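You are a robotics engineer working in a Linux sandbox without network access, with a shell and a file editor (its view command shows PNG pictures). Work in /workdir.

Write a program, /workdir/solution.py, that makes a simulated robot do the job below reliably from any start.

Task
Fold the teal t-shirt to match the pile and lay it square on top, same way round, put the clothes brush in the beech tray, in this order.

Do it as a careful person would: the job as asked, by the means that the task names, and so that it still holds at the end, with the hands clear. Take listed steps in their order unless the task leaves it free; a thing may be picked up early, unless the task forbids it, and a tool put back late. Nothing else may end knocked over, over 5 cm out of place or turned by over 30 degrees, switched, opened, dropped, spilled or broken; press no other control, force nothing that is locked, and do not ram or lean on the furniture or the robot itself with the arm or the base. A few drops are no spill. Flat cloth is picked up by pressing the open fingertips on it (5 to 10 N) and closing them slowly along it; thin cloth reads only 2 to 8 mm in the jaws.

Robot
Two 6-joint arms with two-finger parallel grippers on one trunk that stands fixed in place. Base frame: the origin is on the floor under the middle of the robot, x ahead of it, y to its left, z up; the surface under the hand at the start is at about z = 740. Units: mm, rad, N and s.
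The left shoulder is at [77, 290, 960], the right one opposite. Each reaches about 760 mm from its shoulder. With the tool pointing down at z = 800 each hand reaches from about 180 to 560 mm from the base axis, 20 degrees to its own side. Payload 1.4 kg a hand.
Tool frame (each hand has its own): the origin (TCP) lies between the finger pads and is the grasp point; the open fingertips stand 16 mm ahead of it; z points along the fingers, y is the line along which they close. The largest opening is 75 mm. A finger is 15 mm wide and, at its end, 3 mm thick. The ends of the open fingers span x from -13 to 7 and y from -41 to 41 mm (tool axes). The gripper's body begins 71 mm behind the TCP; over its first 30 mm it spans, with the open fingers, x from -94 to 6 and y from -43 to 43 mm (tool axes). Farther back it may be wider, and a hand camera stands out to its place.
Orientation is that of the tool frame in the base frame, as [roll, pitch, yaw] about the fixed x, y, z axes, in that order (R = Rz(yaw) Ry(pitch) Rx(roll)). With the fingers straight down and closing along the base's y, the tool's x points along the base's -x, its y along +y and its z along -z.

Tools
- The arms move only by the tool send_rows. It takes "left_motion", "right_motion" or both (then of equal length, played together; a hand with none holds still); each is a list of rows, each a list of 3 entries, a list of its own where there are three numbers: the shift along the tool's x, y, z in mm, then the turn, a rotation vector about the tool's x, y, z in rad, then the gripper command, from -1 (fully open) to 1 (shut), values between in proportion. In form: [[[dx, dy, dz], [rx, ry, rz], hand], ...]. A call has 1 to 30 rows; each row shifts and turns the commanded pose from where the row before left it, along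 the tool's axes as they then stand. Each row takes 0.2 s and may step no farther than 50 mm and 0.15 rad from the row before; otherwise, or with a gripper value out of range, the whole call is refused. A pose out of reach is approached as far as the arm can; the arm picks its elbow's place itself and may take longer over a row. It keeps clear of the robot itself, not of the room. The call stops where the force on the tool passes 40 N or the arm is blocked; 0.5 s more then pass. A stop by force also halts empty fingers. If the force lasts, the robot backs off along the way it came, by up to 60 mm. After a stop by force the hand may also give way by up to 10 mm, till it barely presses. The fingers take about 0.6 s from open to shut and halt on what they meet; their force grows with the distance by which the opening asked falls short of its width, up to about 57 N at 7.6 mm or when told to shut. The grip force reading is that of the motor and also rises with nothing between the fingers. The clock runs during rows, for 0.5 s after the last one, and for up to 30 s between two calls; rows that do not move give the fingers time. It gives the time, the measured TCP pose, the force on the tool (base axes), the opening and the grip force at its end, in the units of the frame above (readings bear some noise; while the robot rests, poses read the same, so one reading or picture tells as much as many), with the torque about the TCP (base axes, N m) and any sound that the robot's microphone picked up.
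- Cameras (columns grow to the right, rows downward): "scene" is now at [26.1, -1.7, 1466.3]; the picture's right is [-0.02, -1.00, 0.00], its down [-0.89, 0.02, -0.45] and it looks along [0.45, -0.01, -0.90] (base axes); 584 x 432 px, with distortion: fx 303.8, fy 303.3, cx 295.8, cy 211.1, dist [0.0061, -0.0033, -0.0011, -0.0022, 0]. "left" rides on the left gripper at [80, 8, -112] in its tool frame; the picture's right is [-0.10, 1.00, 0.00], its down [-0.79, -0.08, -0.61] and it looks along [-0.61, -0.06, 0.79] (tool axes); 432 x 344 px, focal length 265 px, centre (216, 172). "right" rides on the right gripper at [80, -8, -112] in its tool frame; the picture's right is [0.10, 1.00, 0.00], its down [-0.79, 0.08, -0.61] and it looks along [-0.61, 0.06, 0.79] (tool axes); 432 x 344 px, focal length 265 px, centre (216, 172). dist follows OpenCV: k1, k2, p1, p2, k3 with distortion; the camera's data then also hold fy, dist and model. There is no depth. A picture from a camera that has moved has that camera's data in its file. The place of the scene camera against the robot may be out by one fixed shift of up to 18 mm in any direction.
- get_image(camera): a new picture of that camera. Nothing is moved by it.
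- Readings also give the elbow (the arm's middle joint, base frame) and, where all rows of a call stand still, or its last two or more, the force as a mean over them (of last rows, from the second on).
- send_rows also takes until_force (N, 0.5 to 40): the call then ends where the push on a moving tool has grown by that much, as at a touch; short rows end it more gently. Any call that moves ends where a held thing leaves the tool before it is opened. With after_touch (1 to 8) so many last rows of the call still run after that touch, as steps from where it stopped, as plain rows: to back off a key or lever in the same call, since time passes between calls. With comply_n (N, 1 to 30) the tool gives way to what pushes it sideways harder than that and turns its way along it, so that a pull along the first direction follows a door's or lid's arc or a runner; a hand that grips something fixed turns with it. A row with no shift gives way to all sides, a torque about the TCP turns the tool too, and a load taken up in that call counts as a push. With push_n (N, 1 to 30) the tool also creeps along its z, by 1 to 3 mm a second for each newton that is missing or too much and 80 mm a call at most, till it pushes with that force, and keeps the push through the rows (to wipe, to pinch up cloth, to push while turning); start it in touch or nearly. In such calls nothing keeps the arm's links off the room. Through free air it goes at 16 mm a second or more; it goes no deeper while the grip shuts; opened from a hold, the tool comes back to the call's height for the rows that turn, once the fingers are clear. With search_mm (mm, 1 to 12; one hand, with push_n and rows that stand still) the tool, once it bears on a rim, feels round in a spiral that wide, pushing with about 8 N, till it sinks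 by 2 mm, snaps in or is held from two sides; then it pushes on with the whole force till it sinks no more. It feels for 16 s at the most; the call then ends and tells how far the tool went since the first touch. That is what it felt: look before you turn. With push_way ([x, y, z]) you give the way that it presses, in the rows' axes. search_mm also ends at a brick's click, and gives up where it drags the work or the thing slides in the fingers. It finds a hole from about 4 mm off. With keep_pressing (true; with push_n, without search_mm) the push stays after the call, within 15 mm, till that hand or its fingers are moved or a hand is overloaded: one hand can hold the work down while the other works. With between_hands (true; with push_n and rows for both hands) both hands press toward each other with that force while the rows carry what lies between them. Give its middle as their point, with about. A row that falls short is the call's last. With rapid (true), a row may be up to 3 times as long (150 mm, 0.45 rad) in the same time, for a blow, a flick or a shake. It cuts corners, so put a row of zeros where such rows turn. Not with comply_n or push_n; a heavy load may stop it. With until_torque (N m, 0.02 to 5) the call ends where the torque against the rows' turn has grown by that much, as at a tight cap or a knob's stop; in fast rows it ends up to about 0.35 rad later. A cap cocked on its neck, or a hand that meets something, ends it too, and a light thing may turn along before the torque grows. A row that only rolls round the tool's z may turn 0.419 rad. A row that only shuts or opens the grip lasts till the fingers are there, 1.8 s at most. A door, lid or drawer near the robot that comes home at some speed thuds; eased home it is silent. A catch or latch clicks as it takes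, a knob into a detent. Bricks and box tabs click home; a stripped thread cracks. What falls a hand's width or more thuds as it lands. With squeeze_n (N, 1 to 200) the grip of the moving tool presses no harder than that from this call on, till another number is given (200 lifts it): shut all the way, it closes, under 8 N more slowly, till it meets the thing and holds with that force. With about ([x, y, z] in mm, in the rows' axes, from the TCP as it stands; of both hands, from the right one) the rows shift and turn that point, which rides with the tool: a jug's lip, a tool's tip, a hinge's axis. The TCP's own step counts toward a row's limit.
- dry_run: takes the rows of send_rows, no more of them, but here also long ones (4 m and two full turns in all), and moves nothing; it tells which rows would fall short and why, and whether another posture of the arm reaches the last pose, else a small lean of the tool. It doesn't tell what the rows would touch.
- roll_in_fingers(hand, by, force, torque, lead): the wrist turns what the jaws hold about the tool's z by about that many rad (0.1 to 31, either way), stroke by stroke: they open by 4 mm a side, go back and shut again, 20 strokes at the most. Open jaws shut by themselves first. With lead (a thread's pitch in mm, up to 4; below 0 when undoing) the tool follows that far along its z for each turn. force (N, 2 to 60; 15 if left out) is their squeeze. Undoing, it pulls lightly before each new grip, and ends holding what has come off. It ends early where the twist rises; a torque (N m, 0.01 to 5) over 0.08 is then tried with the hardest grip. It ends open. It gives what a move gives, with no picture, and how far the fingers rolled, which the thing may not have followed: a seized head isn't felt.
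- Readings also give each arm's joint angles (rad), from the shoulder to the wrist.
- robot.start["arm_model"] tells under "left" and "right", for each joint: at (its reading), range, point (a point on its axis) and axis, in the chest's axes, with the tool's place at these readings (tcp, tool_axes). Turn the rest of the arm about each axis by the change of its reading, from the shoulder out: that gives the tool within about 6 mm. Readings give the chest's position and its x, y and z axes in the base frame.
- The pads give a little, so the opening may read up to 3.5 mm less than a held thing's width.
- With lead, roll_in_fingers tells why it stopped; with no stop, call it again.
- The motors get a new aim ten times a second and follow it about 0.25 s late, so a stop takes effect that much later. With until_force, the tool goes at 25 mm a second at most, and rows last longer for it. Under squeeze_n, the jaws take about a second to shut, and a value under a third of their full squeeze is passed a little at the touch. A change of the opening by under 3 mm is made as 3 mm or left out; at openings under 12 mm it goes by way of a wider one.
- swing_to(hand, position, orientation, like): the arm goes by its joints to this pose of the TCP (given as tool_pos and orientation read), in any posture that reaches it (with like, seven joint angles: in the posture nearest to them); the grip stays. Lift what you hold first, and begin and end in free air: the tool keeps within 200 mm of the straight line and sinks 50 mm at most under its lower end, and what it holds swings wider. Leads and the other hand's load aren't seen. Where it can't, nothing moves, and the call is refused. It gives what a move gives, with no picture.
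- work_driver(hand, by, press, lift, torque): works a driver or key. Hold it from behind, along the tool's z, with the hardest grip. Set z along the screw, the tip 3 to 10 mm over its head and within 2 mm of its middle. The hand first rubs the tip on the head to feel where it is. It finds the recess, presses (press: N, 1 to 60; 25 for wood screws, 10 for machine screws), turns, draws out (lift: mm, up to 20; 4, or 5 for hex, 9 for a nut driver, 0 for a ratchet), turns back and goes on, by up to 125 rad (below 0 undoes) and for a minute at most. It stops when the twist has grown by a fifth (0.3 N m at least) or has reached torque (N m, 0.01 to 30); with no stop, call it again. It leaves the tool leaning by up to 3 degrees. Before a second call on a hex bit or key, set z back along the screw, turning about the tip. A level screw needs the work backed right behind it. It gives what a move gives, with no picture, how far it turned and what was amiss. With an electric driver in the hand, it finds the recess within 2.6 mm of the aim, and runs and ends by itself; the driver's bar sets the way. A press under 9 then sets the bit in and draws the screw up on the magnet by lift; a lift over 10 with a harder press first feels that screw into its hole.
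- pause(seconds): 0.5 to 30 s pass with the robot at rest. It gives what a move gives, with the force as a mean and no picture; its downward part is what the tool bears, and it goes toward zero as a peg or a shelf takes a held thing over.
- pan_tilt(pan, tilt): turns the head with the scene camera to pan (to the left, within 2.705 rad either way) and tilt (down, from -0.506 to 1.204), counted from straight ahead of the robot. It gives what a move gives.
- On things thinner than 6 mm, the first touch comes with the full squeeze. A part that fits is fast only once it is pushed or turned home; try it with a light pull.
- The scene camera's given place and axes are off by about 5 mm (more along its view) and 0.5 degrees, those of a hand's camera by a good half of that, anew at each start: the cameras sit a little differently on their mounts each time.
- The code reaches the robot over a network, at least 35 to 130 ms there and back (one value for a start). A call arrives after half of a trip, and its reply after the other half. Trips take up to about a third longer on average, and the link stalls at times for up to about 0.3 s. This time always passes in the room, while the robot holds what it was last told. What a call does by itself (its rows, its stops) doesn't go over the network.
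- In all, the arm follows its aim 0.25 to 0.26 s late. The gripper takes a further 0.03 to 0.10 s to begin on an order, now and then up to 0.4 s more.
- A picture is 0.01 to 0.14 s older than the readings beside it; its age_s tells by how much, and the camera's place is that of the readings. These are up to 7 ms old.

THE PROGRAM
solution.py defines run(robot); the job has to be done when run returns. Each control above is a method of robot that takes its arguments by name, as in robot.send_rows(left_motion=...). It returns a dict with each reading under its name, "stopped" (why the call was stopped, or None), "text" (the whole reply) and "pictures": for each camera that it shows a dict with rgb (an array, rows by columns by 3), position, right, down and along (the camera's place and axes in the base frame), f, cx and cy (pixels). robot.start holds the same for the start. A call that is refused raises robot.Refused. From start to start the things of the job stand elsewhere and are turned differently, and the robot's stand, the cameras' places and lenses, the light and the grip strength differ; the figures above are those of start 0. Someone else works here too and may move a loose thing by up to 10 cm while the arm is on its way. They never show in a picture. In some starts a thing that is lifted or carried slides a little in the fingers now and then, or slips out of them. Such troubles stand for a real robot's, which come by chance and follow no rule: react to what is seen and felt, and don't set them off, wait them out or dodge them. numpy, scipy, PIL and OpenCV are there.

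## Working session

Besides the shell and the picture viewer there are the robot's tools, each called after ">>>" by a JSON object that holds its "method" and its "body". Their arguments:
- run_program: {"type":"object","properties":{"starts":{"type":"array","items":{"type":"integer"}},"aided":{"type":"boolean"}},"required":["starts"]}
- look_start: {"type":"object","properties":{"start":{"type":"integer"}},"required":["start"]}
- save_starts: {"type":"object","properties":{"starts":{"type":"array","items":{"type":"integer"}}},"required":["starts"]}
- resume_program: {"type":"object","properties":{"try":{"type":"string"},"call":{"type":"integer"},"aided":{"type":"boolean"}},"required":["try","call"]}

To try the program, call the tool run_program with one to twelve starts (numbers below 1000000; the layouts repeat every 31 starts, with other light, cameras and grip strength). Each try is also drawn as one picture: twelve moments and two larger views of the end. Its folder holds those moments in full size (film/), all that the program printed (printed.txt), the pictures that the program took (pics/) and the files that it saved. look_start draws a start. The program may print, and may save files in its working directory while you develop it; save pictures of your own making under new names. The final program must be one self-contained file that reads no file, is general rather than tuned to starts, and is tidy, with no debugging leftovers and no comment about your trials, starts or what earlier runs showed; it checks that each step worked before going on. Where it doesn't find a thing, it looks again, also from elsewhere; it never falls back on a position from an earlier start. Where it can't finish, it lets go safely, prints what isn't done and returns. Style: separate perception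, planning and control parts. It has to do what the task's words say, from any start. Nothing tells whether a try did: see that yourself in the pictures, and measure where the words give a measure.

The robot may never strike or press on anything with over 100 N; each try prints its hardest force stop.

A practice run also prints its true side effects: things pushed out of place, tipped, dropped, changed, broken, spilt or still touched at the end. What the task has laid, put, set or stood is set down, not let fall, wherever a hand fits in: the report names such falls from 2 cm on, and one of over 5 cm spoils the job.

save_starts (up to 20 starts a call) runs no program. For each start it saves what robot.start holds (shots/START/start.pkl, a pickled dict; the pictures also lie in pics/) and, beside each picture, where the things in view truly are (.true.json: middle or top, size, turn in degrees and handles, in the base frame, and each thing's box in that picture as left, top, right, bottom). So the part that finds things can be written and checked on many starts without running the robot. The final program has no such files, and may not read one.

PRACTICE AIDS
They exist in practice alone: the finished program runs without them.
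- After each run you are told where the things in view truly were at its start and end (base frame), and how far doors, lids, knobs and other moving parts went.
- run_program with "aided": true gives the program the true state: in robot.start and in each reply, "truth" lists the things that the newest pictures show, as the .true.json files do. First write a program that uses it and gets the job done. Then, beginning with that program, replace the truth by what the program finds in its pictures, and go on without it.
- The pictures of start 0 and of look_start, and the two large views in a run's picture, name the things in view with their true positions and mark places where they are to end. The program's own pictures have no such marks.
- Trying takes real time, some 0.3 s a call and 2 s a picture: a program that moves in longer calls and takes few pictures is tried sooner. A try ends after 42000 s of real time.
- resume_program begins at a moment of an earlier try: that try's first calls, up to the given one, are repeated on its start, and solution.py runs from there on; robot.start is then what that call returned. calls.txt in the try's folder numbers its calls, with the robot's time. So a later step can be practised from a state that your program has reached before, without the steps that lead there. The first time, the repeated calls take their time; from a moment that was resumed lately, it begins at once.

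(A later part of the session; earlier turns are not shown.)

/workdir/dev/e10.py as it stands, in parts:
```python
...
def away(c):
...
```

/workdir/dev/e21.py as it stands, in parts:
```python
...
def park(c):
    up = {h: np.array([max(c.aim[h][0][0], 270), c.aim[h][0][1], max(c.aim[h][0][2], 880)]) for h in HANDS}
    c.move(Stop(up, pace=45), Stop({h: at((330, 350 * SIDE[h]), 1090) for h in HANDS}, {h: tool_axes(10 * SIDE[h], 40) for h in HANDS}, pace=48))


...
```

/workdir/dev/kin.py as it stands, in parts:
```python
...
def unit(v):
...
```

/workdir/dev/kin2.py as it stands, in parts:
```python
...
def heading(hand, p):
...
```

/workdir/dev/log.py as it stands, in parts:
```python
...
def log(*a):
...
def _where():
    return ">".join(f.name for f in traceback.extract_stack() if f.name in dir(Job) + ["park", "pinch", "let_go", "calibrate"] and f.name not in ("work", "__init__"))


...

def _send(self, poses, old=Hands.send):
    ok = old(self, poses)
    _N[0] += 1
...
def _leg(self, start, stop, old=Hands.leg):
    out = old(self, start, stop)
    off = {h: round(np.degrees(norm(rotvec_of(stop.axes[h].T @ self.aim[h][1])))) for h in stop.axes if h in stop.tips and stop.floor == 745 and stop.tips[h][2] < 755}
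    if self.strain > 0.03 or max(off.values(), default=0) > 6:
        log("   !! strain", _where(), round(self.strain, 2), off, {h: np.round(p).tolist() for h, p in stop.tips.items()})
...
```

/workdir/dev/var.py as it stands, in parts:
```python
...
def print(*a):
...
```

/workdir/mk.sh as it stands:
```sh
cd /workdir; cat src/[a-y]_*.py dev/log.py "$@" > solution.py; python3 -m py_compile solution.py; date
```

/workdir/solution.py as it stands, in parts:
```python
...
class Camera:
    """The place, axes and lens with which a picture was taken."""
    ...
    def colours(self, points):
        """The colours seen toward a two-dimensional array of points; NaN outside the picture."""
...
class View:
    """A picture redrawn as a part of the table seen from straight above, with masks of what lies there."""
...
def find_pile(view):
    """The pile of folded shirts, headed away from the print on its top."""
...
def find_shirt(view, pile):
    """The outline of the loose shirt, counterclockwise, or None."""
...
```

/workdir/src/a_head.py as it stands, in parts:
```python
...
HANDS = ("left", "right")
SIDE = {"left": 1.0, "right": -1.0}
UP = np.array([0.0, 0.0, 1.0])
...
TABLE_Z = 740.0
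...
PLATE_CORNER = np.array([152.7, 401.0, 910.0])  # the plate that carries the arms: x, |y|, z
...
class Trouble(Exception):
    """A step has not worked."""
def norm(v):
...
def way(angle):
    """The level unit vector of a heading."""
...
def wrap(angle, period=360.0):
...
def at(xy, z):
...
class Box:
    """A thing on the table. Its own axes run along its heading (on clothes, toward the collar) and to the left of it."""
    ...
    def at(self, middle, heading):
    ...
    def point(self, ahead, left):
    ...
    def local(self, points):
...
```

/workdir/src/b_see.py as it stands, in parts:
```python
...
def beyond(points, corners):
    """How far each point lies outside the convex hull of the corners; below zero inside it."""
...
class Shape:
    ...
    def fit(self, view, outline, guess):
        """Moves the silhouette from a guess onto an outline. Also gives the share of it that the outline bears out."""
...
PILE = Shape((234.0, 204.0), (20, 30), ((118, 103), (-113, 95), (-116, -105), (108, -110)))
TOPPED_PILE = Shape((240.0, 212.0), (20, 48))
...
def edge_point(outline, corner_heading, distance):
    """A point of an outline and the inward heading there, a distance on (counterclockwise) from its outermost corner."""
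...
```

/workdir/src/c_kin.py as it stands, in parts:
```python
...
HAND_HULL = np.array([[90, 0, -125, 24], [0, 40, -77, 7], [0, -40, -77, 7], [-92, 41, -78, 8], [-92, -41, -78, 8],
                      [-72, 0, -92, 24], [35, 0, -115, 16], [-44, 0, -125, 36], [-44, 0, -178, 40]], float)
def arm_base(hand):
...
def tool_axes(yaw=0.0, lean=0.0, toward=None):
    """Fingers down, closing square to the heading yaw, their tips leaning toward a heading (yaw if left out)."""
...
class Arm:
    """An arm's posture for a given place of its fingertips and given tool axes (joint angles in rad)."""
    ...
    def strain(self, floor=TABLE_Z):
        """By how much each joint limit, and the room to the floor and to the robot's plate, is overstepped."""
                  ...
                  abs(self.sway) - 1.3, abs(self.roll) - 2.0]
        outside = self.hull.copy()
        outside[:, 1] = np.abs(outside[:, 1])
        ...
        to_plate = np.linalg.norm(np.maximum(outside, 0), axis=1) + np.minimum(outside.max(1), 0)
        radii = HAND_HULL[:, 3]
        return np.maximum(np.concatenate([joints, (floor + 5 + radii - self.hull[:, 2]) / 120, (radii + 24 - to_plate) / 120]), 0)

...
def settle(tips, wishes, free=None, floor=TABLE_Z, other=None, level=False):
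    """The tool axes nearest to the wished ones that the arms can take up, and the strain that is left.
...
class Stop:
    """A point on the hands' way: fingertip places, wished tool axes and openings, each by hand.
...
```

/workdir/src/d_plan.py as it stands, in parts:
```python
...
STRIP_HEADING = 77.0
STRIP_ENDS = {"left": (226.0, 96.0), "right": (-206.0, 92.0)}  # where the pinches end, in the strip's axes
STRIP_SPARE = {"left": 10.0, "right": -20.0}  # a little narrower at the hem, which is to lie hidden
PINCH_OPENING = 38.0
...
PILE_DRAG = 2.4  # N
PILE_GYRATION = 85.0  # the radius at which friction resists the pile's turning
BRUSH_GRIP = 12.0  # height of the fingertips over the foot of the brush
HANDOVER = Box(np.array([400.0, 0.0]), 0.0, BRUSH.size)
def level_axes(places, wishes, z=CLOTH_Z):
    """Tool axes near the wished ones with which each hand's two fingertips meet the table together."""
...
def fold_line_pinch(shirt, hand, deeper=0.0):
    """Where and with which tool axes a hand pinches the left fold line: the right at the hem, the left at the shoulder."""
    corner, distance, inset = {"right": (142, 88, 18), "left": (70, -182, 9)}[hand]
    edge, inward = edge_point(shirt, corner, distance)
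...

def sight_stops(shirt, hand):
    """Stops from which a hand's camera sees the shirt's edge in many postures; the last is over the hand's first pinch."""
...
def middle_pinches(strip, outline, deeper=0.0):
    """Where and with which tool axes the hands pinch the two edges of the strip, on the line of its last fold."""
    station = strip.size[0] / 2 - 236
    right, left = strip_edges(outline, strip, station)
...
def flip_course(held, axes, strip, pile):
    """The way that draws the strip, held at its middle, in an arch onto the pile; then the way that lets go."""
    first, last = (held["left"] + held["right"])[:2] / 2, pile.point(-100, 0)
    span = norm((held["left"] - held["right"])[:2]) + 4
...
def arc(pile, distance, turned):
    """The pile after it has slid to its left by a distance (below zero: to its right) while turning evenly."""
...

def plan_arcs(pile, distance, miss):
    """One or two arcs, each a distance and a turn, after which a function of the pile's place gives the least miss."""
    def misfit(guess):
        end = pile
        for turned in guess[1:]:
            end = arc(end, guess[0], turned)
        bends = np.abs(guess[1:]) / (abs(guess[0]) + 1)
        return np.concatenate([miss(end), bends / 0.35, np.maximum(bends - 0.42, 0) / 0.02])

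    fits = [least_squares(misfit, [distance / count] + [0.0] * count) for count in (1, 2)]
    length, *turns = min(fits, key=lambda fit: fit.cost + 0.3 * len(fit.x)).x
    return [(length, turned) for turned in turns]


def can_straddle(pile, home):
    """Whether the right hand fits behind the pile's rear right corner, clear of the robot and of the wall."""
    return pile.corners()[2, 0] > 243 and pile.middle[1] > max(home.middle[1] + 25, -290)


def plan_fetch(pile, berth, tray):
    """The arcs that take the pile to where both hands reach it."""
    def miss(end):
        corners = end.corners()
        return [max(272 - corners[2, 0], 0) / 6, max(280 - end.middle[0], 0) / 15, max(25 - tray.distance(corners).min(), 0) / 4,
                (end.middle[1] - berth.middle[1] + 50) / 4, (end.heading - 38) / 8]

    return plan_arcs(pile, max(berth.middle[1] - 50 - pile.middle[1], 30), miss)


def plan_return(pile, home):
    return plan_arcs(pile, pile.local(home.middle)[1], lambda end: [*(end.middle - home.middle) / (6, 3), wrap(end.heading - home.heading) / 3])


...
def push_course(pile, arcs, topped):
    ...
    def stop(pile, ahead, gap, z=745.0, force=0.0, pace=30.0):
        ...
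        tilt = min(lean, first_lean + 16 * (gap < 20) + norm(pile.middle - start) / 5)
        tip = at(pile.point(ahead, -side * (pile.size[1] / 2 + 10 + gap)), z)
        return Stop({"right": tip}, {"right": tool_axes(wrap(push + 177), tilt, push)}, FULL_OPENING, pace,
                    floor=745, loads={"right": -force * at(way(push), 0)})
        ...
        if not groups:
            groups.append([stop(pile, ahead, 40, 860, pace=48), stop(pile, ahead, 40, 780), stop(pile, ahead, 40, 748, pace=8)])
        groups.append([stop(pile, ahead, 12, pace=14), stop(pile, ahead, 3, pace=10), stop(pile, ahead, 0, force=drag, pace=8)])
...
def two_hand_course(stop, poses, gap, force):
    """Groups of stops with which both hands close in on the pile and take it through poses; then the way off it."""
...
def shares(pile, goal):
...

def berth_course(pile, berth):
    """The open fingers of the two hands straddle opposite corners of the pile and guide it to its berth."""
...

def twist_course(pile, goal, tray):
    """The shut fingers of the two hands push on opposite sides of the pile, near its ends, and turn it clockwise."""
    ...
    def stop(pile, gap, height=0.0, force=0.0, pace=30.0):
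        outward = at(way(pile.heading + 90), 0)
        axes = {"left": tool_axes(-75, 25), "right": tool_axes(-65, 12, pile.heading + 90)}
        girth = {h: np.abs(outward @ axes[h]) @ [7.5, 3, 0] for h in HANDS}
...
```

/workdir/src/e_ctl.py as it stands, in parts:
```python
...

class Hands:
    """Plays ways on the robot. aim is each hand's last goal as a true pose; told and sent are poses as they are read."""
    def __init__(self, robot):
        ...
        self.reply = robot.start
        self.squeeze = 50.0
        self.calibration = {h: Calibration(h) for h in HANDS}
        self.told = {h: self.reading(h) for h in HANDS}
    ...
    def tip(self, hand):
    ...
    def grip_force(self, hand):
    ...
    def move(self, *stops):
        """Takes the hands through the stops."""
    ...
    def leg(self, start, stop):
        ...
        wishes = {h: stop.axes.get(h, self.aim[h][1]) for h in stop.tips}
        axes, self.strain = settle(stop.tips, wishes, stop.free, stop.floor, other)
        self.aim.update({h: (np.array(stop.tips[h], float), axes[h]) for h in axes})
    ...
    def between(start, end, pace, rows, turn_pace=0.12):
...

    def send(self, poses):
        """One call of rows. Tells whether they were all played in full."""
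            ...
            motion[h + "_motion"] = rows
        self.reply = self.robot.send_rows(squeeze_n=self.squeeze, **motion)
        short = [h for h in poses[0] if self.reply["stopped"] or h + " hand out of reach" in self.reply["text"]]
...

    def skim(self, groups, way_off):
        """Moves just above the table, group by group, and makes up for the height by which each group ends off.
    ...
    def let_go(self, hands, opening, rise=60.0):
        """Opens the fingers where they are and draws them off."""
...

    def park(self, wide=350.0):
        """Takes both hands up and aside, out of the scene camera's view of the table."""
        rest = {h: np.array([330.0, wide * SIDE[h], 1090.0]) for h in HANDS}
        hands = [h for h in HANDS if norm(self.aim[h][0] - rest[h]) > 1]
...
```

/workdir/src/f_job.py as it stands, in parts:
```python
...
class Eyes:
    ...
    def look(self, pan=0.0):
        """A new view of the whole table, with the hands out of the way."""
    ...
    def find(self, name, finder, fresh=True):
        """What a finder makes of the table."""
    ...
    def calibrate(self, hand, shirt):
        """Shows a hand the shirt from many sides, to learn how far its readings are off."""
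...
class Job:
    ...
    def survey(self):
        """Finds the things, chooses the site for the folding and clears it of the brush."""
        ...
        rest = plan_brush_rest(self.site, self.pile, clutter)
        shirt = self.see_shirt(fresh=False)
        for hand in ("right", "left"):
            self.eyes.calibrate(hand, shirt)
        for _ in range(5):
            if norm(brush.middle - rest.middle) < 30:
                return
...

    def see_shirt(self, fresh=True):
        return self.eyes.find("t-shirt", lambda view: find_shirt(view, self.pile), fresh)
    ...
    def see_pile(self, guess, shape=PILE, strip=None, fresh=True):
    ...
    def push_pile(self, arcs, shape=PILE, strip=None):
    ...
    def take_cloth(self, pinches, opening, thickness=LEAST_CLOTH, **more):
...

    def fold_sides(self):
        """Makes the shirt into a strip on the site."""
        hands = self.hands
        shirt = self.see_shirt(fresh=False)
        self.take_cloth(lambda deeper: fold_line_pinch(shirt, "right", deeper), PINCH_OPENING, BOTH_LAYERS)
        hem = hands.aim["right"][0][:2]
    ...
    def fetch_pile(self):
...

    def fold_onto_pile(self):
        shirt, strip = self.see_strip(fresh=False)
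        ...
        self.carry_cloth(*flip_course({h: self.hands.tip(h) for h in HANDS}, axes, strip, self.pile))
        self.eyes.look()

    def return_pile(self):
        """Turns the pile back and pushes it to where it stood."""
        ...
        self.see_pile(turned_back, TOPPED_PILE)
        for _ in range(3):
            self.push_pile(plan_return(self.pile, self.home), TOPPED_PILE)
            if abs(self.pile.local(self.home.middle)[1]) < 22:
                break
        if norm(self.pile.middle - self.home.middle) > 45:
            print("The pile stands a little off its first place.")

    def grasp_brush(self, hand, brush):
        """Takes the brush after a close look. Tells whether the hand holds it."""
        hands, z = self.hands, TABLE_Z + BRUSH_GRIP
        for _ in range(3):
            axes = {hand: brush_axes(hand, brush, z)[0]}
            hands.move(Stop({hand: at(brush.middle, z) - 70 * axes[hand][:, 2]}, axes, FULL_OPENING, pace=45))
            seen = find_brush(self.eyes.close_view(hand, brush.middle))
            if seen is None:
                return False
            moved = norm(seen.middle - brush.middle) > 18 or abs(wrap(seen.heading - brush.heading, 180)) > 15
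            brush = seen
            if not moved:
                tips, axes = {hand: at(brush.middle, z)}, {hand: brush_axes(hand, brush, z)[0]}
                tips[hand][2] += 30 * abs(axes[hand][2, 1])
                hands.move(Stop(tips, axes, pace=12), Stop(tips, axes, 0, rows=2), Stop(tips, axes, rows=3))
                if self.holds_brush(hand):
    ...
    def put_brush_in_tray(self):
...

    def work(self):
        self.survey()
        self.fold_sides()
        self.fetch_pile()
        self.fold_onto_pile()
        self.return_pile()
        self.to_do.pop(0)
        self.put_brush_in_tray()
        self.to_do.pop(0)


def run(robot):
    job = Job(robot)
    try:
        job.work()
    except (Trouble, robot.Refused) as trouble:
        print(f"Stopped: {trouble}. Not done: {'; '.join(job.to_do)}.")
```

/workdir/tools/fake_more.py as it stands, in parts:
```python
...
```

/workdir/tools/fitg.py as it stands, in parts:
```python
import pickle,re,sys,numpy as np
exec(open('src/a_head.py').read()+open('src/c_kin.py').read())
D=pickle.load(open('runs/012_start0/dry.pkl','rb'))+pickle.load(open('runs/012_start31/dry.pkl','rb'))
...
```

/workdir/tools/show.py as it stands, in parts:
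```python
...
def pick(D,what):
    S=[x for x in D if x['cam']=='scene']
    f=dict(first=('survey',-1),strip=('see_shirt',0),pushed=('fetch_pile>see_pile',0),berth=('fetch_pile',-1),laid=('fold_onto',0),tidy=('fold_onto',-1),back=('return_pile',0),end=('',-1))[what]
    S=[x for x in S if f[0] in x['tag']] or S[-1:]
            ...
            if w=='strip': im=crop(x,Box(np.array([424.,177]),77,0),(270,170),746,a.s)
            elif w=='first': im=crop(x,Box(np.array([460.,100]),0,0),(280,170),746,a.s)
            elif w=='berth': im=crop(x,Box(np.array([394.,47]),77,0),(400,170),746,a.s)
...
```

```bash
cd /workdir && python3 - <<'E'
import sys;sys.path.insert(0,'tools')
from ed import *
K,P,C,J='src/c_kin.py','src/d_plan.py','src/e_ctl.py','src/f_job.py'
cut(K,"        outside = self.hull.copy()","        radii = HAND_HULL","""        outside = (self.hull - PLATE_CORNER)[:, ::2]
        to_plate = np.linalg.norm(np.maximum(outside, 0), axis=1) + np.minimum(outside.max(1), 0)
""")
sub(K,"(radii + 24 - to_plate)","(radii + 22 - to_plate)")
sub(P,'STRIP_ENDS = {"left": (226.0, 96.0)','STRIP_ENDS = {"left": (226.0, 92.0)')
sub(P,'STRIP_SPARE = {"left": 10.0,','STRIP_SPARE = {"left": -8.0,')
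sub(P,'"left": (70, -182, 9)','"left": (70, -191, 9)')
sub(P,"PILE_GYRATION = 85.0","PILE_GYRATION = 105.0")
sub(P,"BRUSH_GRIP = 12.0","JAW_SKEW = 4.0  # between the line of the two open fingertips and the tool's y\nEASY_REACH = 620.0  # from an arm's base to where it pinches well\nBRUSH_GRIP = 12.0")
sub(P,"def sight_stops(","""def plan_draw(shirt, near_edge):
    \"\"\"Where the hands press on the hem, and how they slide it, to bring the left shoulder within reach; None if it is.\"\"\"
    excess = norm(fold_line_pinch(shirt, "left")[0]["left"] - arm_base("left")) - EASY_REACH
    hem = {"left": edge_point(shirt, 142, 75)[0], "right": edge_point(shirt, 202, -75)[0]}
    outward = way(heading(hem["left"] - hem["right"]) + 90)
    distance = min(1.1 * excess, min(place[0] for place in hem.values()) - max(near_edge + 20, 215))
    if excess < 28 or distance < 15:
        return None
    places = {h: hem[h] - 24 * outward for h in HANDS}
    return places, level_axes(places, {h: tool_axes(0) for h in HANDS}), distance * outward


def sight_stops(""")
sub(P,"strip.size[0] / 2 - 236","strip.size[0] / 2 - 240")
sub(P,"pile.point(-100, 0)","pile.point(-105, 0)")
cut(P,"def plan_arcs(","def plan_return(",'''def plan_arcs(pile, distance, miss):
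    """One or two arcs, each a distance and a turn, after which a function of the pile's place gives the least miss."""
    def misfit(guess):
        end = pile
        for turned in guess[1:]:
            end = arc(end, guess[0], turned)
        bends = np.abs(guess[1:]) / (abs(guess[0]) + 1)
        backward = max(10 - guess[0] * np.sign(distance), 0)
        return np.concatenate([miss(end), bends / 0.35, np.maximum(bends - 0.33, 0) / 0.01, [backward]])

    fits = [least_squares(misfit, [distance / count] + [0.0] * count) for count in (1, 2)]
    length, *turns = min(fits, key=lambda fit: fit.cost + 0.3 * len(fit.x)).x
    return [(length, turned) for turned in turns]


def can_straddle(pile, home, berth):
    """Whether the right hand fits behind the pile's rear right corner, clear of the robot and of the wall."""
    no_room_to_push = pile.middle[1] > berth.middle[1] - 60
    return no_room_to_push or pile.corners()[2, 0] > 235 and pile.middle[1] > max(home.middle[1] + 25, -290)


def plan_fetch(pile, berth, tray):
    """The arcs that take the pile to where both hands reach it."""
    def miss(end):
        corners = end.corners()
        return [max(255 - corners[2, 0], 0) / 6, max(280 - end.middle[0], 0) / 15, max(25 - tray.distance(corners).min(), 0) / 4,
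                (end.middle[1] - berth.middle[1] + 42) / 2, (end.heading - 38) / 8]

    return plan_arcs(pile, max(berth.middle[1] - 42 - pile.middle[1], 30), miss)


''')
sub(P,"pile.size[1] / 2 + 10 + gap","pile.size[1] / 2 + 14 + gap")
sub(P,"tool_axes(wrap(push + 177), tilt, push)","tool_axes(wrap(push + 180 + JAW_SKEW), tilt, push)")
sub(P,"stop(pile, ahead, 40, 860, pace=48), stop(pile, ahead, 40, 780), stop(pile, ahead, 40, 748, pace=8)","stop(pile, ahead, 36, 860, pace=48), stop(pile, ahead, 36, 780), stop(pile, ahead, 36, 748, pace=8)")
cut(P,"def berth_course(","def twist_course(",'''def berth_course(pile, berth, gap):
    """The open fingers of the two hands straddle opposite corners of the pile and guide it to its berth."""
    half = np.array(pile.size) / 2
    opening = 56.0

    def pose(share):
        askew = (1 - share) * wrap(pile.heading - berth.heading)
        ahead, left = (1 - share) * berth.local(pile.middle)
        return berth.at(berth.point(min(ahead, half[0] - half @ np.abs(way(askew)) + 12 * (1 - share)), left), berth.heading + askew)

    def stop(pile, gap, height=0.0, force=0.0, pace=30.0):
        diagonal = pile.heading + 45
        skew = {"left": 0.0, "right": np.clip(min((275 - pile.corners()[2, 0]) / 1.5, 100 - diagonal), 0, 22)}  # clear of the robot
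        axes = {h: tool_axes(diagonal - 180 + skew[h], lean) for h, lean in zip(HANDS, (32, -10))}
        outward = {h: gap * way(diagonal) + 7 * way(diagonal + skew[h]) - opening / 2 * way(diagonal - skew[h]) for h in HANDS}
        tips = {h: at(pile.point(*SIDE[h] * half) + SIDE[h] * outward[h], 746.5 + 1.5 * SIDE[h] + height) - 3 * axes[h][:, 0] for h in HANDS}
        return Stop(tips, axes, opening, pace, floor=745, free=axes["left"][:, 1], loads={h: SIDE[h] * force * at(way(diagonal), 0) for h in HANDS})

    return two_hand_course(stop, [pile] + [pose(share) for share in shares(pile, berth)[1:]], gap, 4.0)


''')
sub(P,'axes = {"left": tool_axes(-75, 25), "right"','axes = {"left": tool_axes(-86, 38), "right"')

sub(C,"axes, self.strain = settle(stop.tips, wishes, stop.free, stop.floor, other)","axes = settle(stop.tips, wishes, stop.free, stop.floor, other)[0]")
sub(C,"    def send(self, poses):","    def send(self, poses, **options):")
sub(C,"squeeze_n=self.squeeze, **motion)","squeeze_n=SQUEEZE, **motion, **options)")
sub(C,"        self.squeeze = 50.0\n","")
sub(C,"class Hands:","SQUEEZE = 50.0  # N\n\n\nclass Hands:")
sub(C,"    def skim(self",'''    def slide(self, places, axes, shift, press=5.0):
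        """Presses the open fingertips on the cloth at the places and slides it over the table."""
        def over(height, moved=0.0):
            return {h: at(places[h] + moved * shift, TABLE_Z + height) for h in places}

        loads = {h: press * UP for h in places}
        self.move(Stop(over(65), axes, 60, pace=48), Stop(over(18), axes, pace=18), Stop(over(4), axes, pace=6), Stop(over(2), axes, loads=loads, rows=2),
                  Stop(over(2, 1), axes, pace=8, loads=loads), Stop(over(20, 1), axes, pace=8), Stop(over(70, 1), axes))

    def skim(self''')
sub(C,"    def park(self, wide=350.0):",'''    def set_down(self):
        """Lowers whatever the hands hold until it is borne, and lets go of it."""
        hands = [h for h in HANDS if self.jaws[h] < self.opening(h) - 0.5 and self.grip_force(h) > 5]
        if hands:
            here = {h: (*self.told[h], self.jaws[h]) for h in hands}
            low = {h: (at(tip, min(tip[2], TABLE_Z + 22)), axes, jaws) for h, (tip, axes, jaws) in here.items()}
            self.send(self.between(here, low, 20, 1), until_force=8)
            self.aim.update({h: self.pose(h) for h in hands})
            self.let_go(hands, 60)

    def park(self):''')
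sub(C,"wide * SIDE[h]","350 * SIDE[h]")

cut(J,"        shirt = self.see_shirt(fresh=False)\n        for hand in (\"right\"","    def see_shirt(",'''        self.calibrate_hands()
        for attempt in range(6):
            brush = self.eyes.find("brush", find_brush, fresh=attempt > 0)
            if norm(brush.middle - rest.middle) < 30:
                return
            self.shift_brush("left", brush, rest)
        raise Trouble("the brush could not be moved out of the way")

    def calibrate_hands(self):
        for _ in range(3):
            shirt = self.see_shirt(fresh=False)
            for hand in ("right", "left"):
                self.eyes.calibrate(hand, shirt)
            if norm(self.see_shirt().mean(0) - shirt.mean(0)) < 12:
                return
        raise Trouble("the t-shirt does not lie still")

''')
sub(J,'''        hands = self.hands
        shirt = self.see_shirt(fresh=False)
        self.take_cloth(lambda deeper: fold_line''','''        hands = self.hands
        shirt = self.draw_shirt_near()
        self.take_cloth(lambda deeper: fold_line''')
sub(J,"    def fold_sides(self):",'''    def draw_shirt_near(self):
        """Slides the shirt toward the robot if its shoulder lies too far off. Gives its outline."""
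        shirt = self.see_shirt(fresh=False)
        for _ in range(3):
            draw = plan_draw(shirt, self.home.corners()[:, 0].min() - 55)
            if draw is None:
                break
            self.hands.slide(*draw)
            shirt = self.see_shirt()
        return shirt

    def fold_sides(self):''')
cut(J,"        for _ in range(5):\n            if not can_straddle","    def fold_onto_pile(",'''        for _ in range(3):
            for _ in range(3):
                if not can_straddle(self.pile, self.home, berth):
                    self.push_pile(plan_fetch(self.pile, berth, self.tray), strip=strip)
            if self.berth_pile(berth, strip):
                return
        raise Trouble("the pile could not be brought up to the t-shirt")

    def berth_pile(self, berth, strip):
        """Guides the pile to its berth with both hands, once more if it ends a little off. Tells whether it is there."""
        start, aim, gap = self.pile, berth.at(berth.point(0, 4), berth.heading + 2.5), 24
        for slack in (1.0, 1.8):
            self.hands.skim(*berth_course(start, aim, gap))
            self.see_pile(berth, strip=strip)
            shift, turned = berth.middle - self.pile.middle, wrap(berth.heading - self.pile.heading)
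            miss = np.abs([*berth.axes() @ shift, turned]) / (13, 8, 4)
            if miss.max() < slack or miss.max() > 3:
                break
            start, aim, gap = aim, aim.at(aim.middle + shift, aim.heading + turned), 11
        return miss.max() < slack

''')
cut(J,"    def return_pile(self):","    def grasp_brush(",'''    def shirt_is_neat(self):
        """Whether the shirt lies within the outline of the pile."""
        outlines = self.eyes.view.outlines(self.eyes.view.teal, 2000, 12)
        silhouette = TOPPED_PILE.silhouette(self.eyes.view, self.pile.middle, self.pile.heading)
        return all(beyond(outline, silhouette).max() < 25 for outline in outlines)

    def return_pile(self, shape=TOPPED_PILE):
        """Turns the pile back and pushes it to where it stood."""
        home = self.home
        for _ in range(2):
            if wrap(self.pile.heading - home.heading) > 20:
                turned_back = home.at((max(home.middle[0], 305), self.pile.middle[1] - 10), home.heading + 2)
                self.hands.skim(*twist_course(self.pile, turned_back, self.tray))
                self.see_pile(turned_back, shape)
        for _ in range(3):
            if self.pile.local(home.middle)[1] < -20:
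                self.push_pile(plan_return(self.pile, home), shape)
        if not self.pile_is_home():
            raise Trouble("the pile could not be put back")

    def pile_is_home(self):
        return norm(self.pile.middle - self.home.middle) < 45 and abs(wrap(self.pile.heading - self.home.heading)) < 25

''')
sub(J,'''        self.eyes.look()
''','''        self.see_pile(self.pile, TOPPED_PILE)
        if sum(map(area, self.eyes.view.outlines(self.eyes.view.teal, 2000))) > 2 * math.prod(PILE.size):
            raise Trouble("the t-shirt does not lie on the pile")
''')
cut(J,"    def work(self):",None,'''    def work(self):
        self.survey()
        self.fold_sides()
        self.fetch_pile()
        self.fold_onto_pile()
        self.return_pile()
        self.to_do.pop(0)
        if not self.shirt_is_neat():
            print("The t-shirt lies on the pile, but not quite square.")
        self.put_brush_in_tray()
        self.to_do.pop(0)

    def give_up(self):
        """Lets go, leaves the pile where it stood and takes the hands away."""
        self.hands.set_down()
        self.hands.park()
        if self.home is not None and not self.pile_is_home():
            self.see_pile(self.pile)
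            self.return_pile(PILE)


def run(robot):
    job = Job(robot)
    for stage in (job.work, job.give_up, job.hands.park):
        try:
            stage()
            break
        except (Trouble, robot.Refused) as trouble:
            print(f"Stopped: {trouble}.")
    for step in job.to_do:
        print(f"Not done: {step}.")
''')
sub('dev/log.py',"def _send(self, poses, old=Hands.send):\n    ok = old(self, poses)","def _send(self, poses, old=Hands.send, **k):\n    ok = old(self, poses, **k)")
sub('dev/log.py',"    out = old(self, start, stop)\n","""    out = old(self, start, stop)
    self.strain = max(Arm(h, at(self.aim[h][0], max(self.aim[h][0][2], stop.floor)), self.aim[h][1]).strain(stop.floor).max() for h in stop.tips)
""")
sub('dev/log.py','"let_go", "calibrate"]','"let_go", "calibrate", "slide", "set_down"]')
sub('tools/show.py',"berth=('fetch_pile',-1)","berth=('fetch_pile',-1),drawn=('draw_shirt',-1)")
sub('tools/show.py',"strip=('see_shirt',0)","strip=('see_strip',0)")
sub('tools/show.py',"elif w=='first'","elif w in('first','drawn')")
sub('tools/show.py',"Box(np.array([460.,100]),0,0),(280,170)","Box(np.array([470.,40]),0,0),(280,330)")
E
cat >> tools/fake_more.py <<'E'
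def sl(old,self,places,axes,shift,*a):
    print('   slide',{h:p.round() for h,p in places.items()},shift.round());W['drag']=W.get('drag',0)+shift;return old(self,places,axes,shift,*a)
hook('slide',sl,S.Hands)
E
sh mk.sh; (OMP_NUM_THREADS=1 python3 tools/fake.py 0 7 16 > /tmp/f1.txt 2>&1 &  OMP_NUM_THREADS=1 python3 tools/fake.py 10 3 2 > /tmp/f2.txt 2>&1; wait); cat /tmp/f1.txt /tmp/f2.txt | grep -E "!!|Error|arcs end|File|Stopped|== end|slide \{|Not done|square" | cut -c1-200
```

```text
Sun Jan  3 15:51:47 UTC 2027
   arcs end [ 305. -392.] 0 [[92.0, 9.0], [92.0, 31.0]] [ 261. -219.] 40 [ 237. -372.]
   !! strain fold_onto_pile>carry_cloth 0.05 {} {'left': [235.0, -259.0, 800.0], 'right': [409.0, -299.0, 800.0]}
   !! strain fold_onto_pile>carry_cloth 0.04 {} {'left': [235.0, -259.0, 802.0], 'right': [409.0, -299.0, 802.0]}
Stopped: the t-shirt does not lie on the pile.
   arcs end [ 305. -187.] 2 [[-206.0, -3.0]] [ 307. -392.] -1 [ 189. -493.]
Not done: fold the t-shirt and lay it on the pile.
Not done: put the clothes brush in the tray.
== end 0 188.8 cpu 5
   arcs end [ 302. -302.] 0 [[89.0, 31.0]] [ 279. -217.] 31 [ 231. -365.]
   !! strain fold_onto_pile>carry_cloth 0.05 {} {'left': [235.0, -259.0, 800.0], 'right': [410.0, -299.0, 800.0]}
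   !! strain fold_onto_pile>carry_cloth 0.04 {} {'left': [235.0, -259.0, 802.0], 'right': [410.0, -299.0, 802.0]}
Stopped: the t-shirt does not lie on the pile.
   arcs end [ 305. -187.] 2 [[-115.0, -3.0]] [ 306. -302.] -1 [ 187. -402.]
Not done: fold the t-shirt and lay it on the pile.
Not done: put the clothes brush in the tray.
== end 7 184.6 cpu 5
   slide {'left': array([361.,  30.]), 'right': array([348., -88.])} [-91.   9.]
   arcs end [ 351. -473.] 2 [[129.0, 9.0], [129.0, 27.0]] [ 285. -229.] 38 [ 255. -381.]
   !! strain fold_onto_pile>carry_cloth 0.06 {} {'left': [235.0, -269.0, 800.0], 'right': [409.0, -309.0, 800.0]}
   !! strain fold_onto_pile>carry_cloth 0.05 {} {'left': [235.0, -269.0, 802.0], 'right': [409.0, -309.0, 802.0]}
Stopped: the t-shirt does not lie on the pile.
   arcs end [ 351. -197.] 4 [[-138.0, -7.0], [-138.0, 5.0]] [ 352. -473.] 2 [ 238. -579.]
Not done: fold the t-shirt and lay it on the pile.
Not done: put the clothes brush in the tray.
== end 16 207.8 cpu 5
   !! GAP fold_sides>take_cloth>pinch 13 [545. 219. 710.] [257. 204. 795.]
   arcs end [ 305. -292.] 1 [[78.0, 27.0]] [ 286. -217.] 28 [ 230. -362.]
   !! strain fold_onto_pile>carry_cloth 0.05 {} {'left': [221.0, -259.0, 800.0], 'right': [394.0, -299.0, 800.0]}
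   !! strain fold_onto_pile>carry_cloth 0.04 {} {'left': [221.0, -259.0, 802.0], 'right': [394.0, -299.0, 802.0]}
Stopped: the t-shirt does not lie on the pile.
   arcs end [ 305. -187.] 3 [[-105.0, -3.0]] [ 308. -292.] 0 [ 192. -394.]
Not done: fold the t-shirt and lay it on the pile.
Not done: put the clothes brush in the tray.
== end 10 186.2 cpu 5
   arcs end [ 403. -354.] 1 [[146.0, 36.0]] [ 356. -219.] 37 [ 324. -371.]
   !! strain fold_onto_pile>carry_cloth 0.05 {} {'left': [235.0, -259.0, 800.0], 'right': [409.0, -299.0, 800.0]}
   !! strain fold_onto_pile>carry_cloth 0.04 {} {'left': [235.0, -259.0, 802.0], 'right': [409.0, -299.0, 802.0]}
Stopped: the t-shirt does not lie on the pile.
   arcs end [ 403. -187.] 3 [[-168.0, -3.0]] [ 406. -354.] 0 [ 288. -456.]
Not done: fold the t-shirt and lay it on the pile.
Not done: put the clothes brush in the tray.
== end 3 184.4 cpu 5
   arcs end [ 308. -373.] 2 [[83.0, 12.0], [83.0, 28.0]] [ 258. -219.] 42 [ 240. -373.]
   !! strain fold_onto_pile>carry_cloth 0.05 {} {'left': [235.0, -259.0, 800.0], 'right': [409.0, -299.0, 800.0]}
   !! strain fold_onto_pile>carry_cloth 0.04 {} {'left': [235.0, -259.0, 802.0], 'right': [409.0, -299.0, 802.0]}
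Stopped: the t-shirt does not lie on the pile.
   arcs end [ 308. -187.] 4 [[-93.0, -8.0], [-93.0, 6.0]] [ 308. -373.] 2 [ 196. -480.]
Not done: fold the t-shirt and lay it on the pile.
Not done: put the clothes brush in the tray.
== end 2 192.4 cpu 5
```

```bash
cd /workdir && cat >> tools/fake_more.py <<'E'
hook('fold_onto_pile',lambda old,self:(setattr(self.eyes.__class__,'_x',0),_try(old,self))[1],S.Job)
def _try(old,self):
    try: old(self)
    except S.Trouble as t:
        if 'does not lie' not in str(t): raise
E
cat > tools/shirtplan.py <<'E'
import sys,pickle,glob;sys.path.insert(0,'/workdir/tools')
from data import *
from solution import *
from mont import mont
ims=[]
for k in sys.argv[1:]:
    D=pickle.load(open(sorted(glob.glob(f'/workdir/runs/*_start{k}/data.pkl'))[-1],'rb'));x=D[1]
    v=View(Camera(x['pic'],x['fix']));p=find_pile(v);s=find_shirt(v,p)
    P=np.stack(np.meshgrid(np.arange(780,150,-1.5),np.arange(420,-420,-1.5),indexing='ij'),-1)
    im=np.nan_to_num(Camera(x['pic'],x['fix']).colours(np.dstack([P,P[...,0]*0+743])))[:,:,::-1].astype('u1').copy()
    px=lambda q:tuple(np.round((np.array([780,420])-q)/1.5).astype(int)[::-1].tolist())
    for q in s[::3]: cv2.circle(im,px(q),0,(0,255,255))
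    for h in HANDS: cv2.circle(im,px(fold_line_pinch(s,h)[0][h]),4,(0,0,255),-1)
    d=plan_draw(s,p.corners()[:,0].min()-55)
    if d:
        for q in d[0].values(): cv2.arrowedLine(im,px(q),px(q+d[2]),(255,0,255),2)
    print(k,norm(fold_line_pinch(s,'left')[0]['left']-arm_base('left')).__round__())
    ims.append(im)
cv2.imwrite('/workdir/v/a.png',mont(ims,3,sys.argv[1:]))
E
python3 tools/shirtplan.py 16 3 8
```

```text
Traceback (most recent call last):
  File "/workdir/tools/shirtplan.py", line 8, in <module>
    v=View(Camera(x['pic'],x['fix']));p=find_pile(v);s=find_shirt(v,p)
           ~~~~~~^^^^^^^^^^^^^^^^^^^
  File "/workdir/solution.py", line 112, in __init__
    self.eye = np.array(picture["position"], float) + fix[:3]
                                                      ~~~^^^^
TypeError: 'NoneType' object is not subscriptable
```

View /workdir/v/a.png

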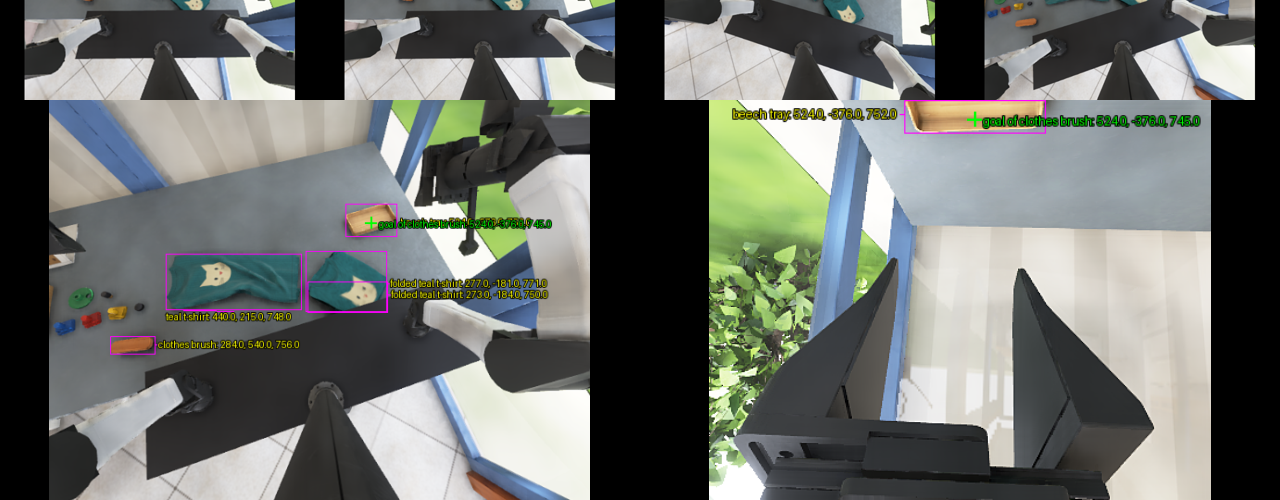

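```bash
cd /workdir && sed -i "s/;x=D\[1\]/;x=dict(D[1],fix=D[-1]['fix'] if D[-1]['fix'] is not None else np.zeros(6));x['fix']=D[3]['fix']/" tools/shirtplan.py && python3 tools/shirtplan.py 16 3 8
```

```text
16 703
3 647
8 622
```

View /workdir/v/a.png

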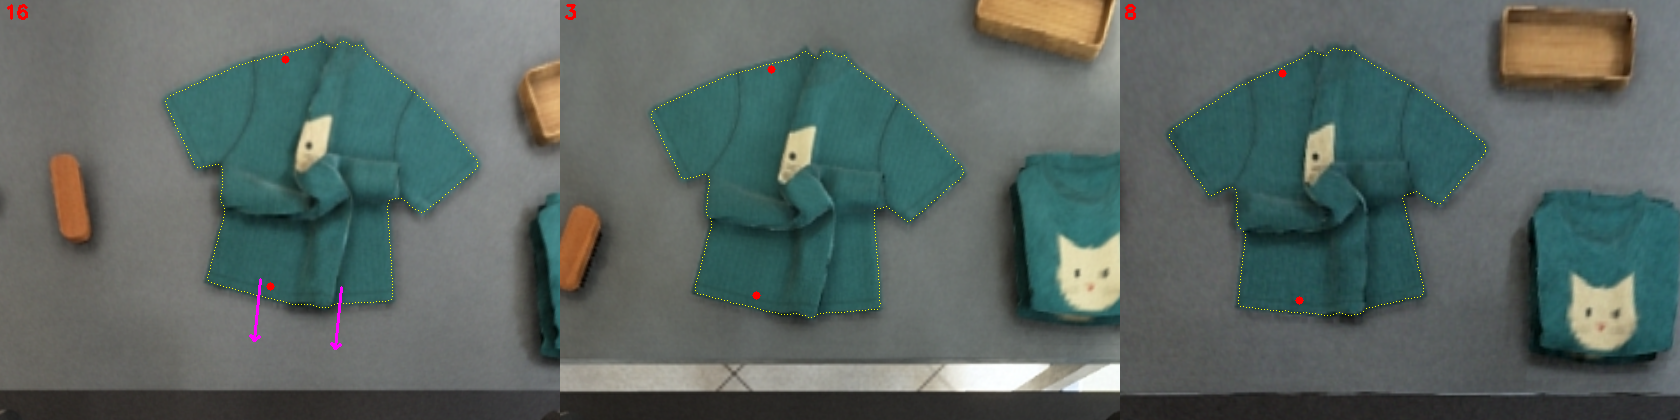

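```bash
cd /workdir && python3 - <<'E'
import sys;sys.path.insert(0,'tools')
from ed import *
K,P,C,J='src/c_kin.py','src/d_plan.py','src/e_ctl.py','src/f_job.py'
cut(P,"def plan_draw(","def sight_stops(",'''def plan_draw(shirt):
    """Where the hands press on the left sleeve and hem corner, and how they slide, to bring the shoulder within reach; None if it is."""
    shoulder = fold_line_pinch(shirt, "left")[0]["left"]
    excess = norm(shoulder - arm_base("left")) - EASY_REACH
    if excess < 30:
        return None
    places = {"left": shirt[np.argmax(shirt @ way(70))] + 55 * way(-108), "right": shirt[np.argmax(shirt @ way(142))] + 58 * way(-58)}
    axes = level_axes(places, {"left": tool_axes(-18), "right": tool_axes(45, 25)})
    return places, axes, min(1.1 * excess, 100) * unit(places["left"] - shoulder)


''')
sub(J,"plan_draw(shirt, self.home.corners()[:, 0].min() - 55)","plan_draw(shirt)")
sub(C,"self.move(Stop(over(65), axes, 60, pace=48)","self.move(Stop(over(65), axes, PINCH_OPENING, pace=48)")
sub('tools/shirtplan.py',"plan_draw(s,p.corners()[:,0].min()-55)","plan_draw(s)")
E
sh mk.sh; python3 tools/shirtplan.py 16; OMP_NUM_THREADS=1 python3 tools/fake.py 16 7 2>&1 | grep -E "!!|Error|arcs end|File|Stopped|== end|slide \{|Not done|square" | cut -c1-200
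```

```text
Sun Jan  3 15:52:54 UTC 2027
16 703
   slide {'left': array([612., 120.]), 'right': array([388.,  56.])} [-48.  77.]
   arcs end [ 351. -473.] 2 [[129.0, 9.0], [129.0, 27.0]] [ 285. -229.] 38 [ 255. -381.]
   !! strain fold_onto_pile>carry_cloth 0.06 {} {'left': [235.0, -269.0, 800.0], 'right': [409.0, -309.0, 800.0]}
   !! strain fold_onto_pile>carry_cloth 0.05 {} {'left': [235.0, -269.0, 802.0], 'right': [409.0, -309.0, 802.0]}
The t-shirt lies on the pile, but not quite square.
== end 16 247.0 cpu 6
   arcs end [ 302. -302.] 0 [[89.0, 31.0]] [ 279. -217.] 31 [ 231. -365.]
   !! strain fold_onto_pile>carry_cloth 0.05 {} {'left': [235.0, -259.0, 800.0], 'right': [410.0, -299.0, 800.0]}
   !! strain fold_onto_pile>carry_cloth 0.04 {} {'left': [235.0, -259.0, 802.0], 'right': [410.0, -299.0, 802.0]}
The t-shirt lies on the pile, but not quite square.
== end 7 220.6 cpu 6
```

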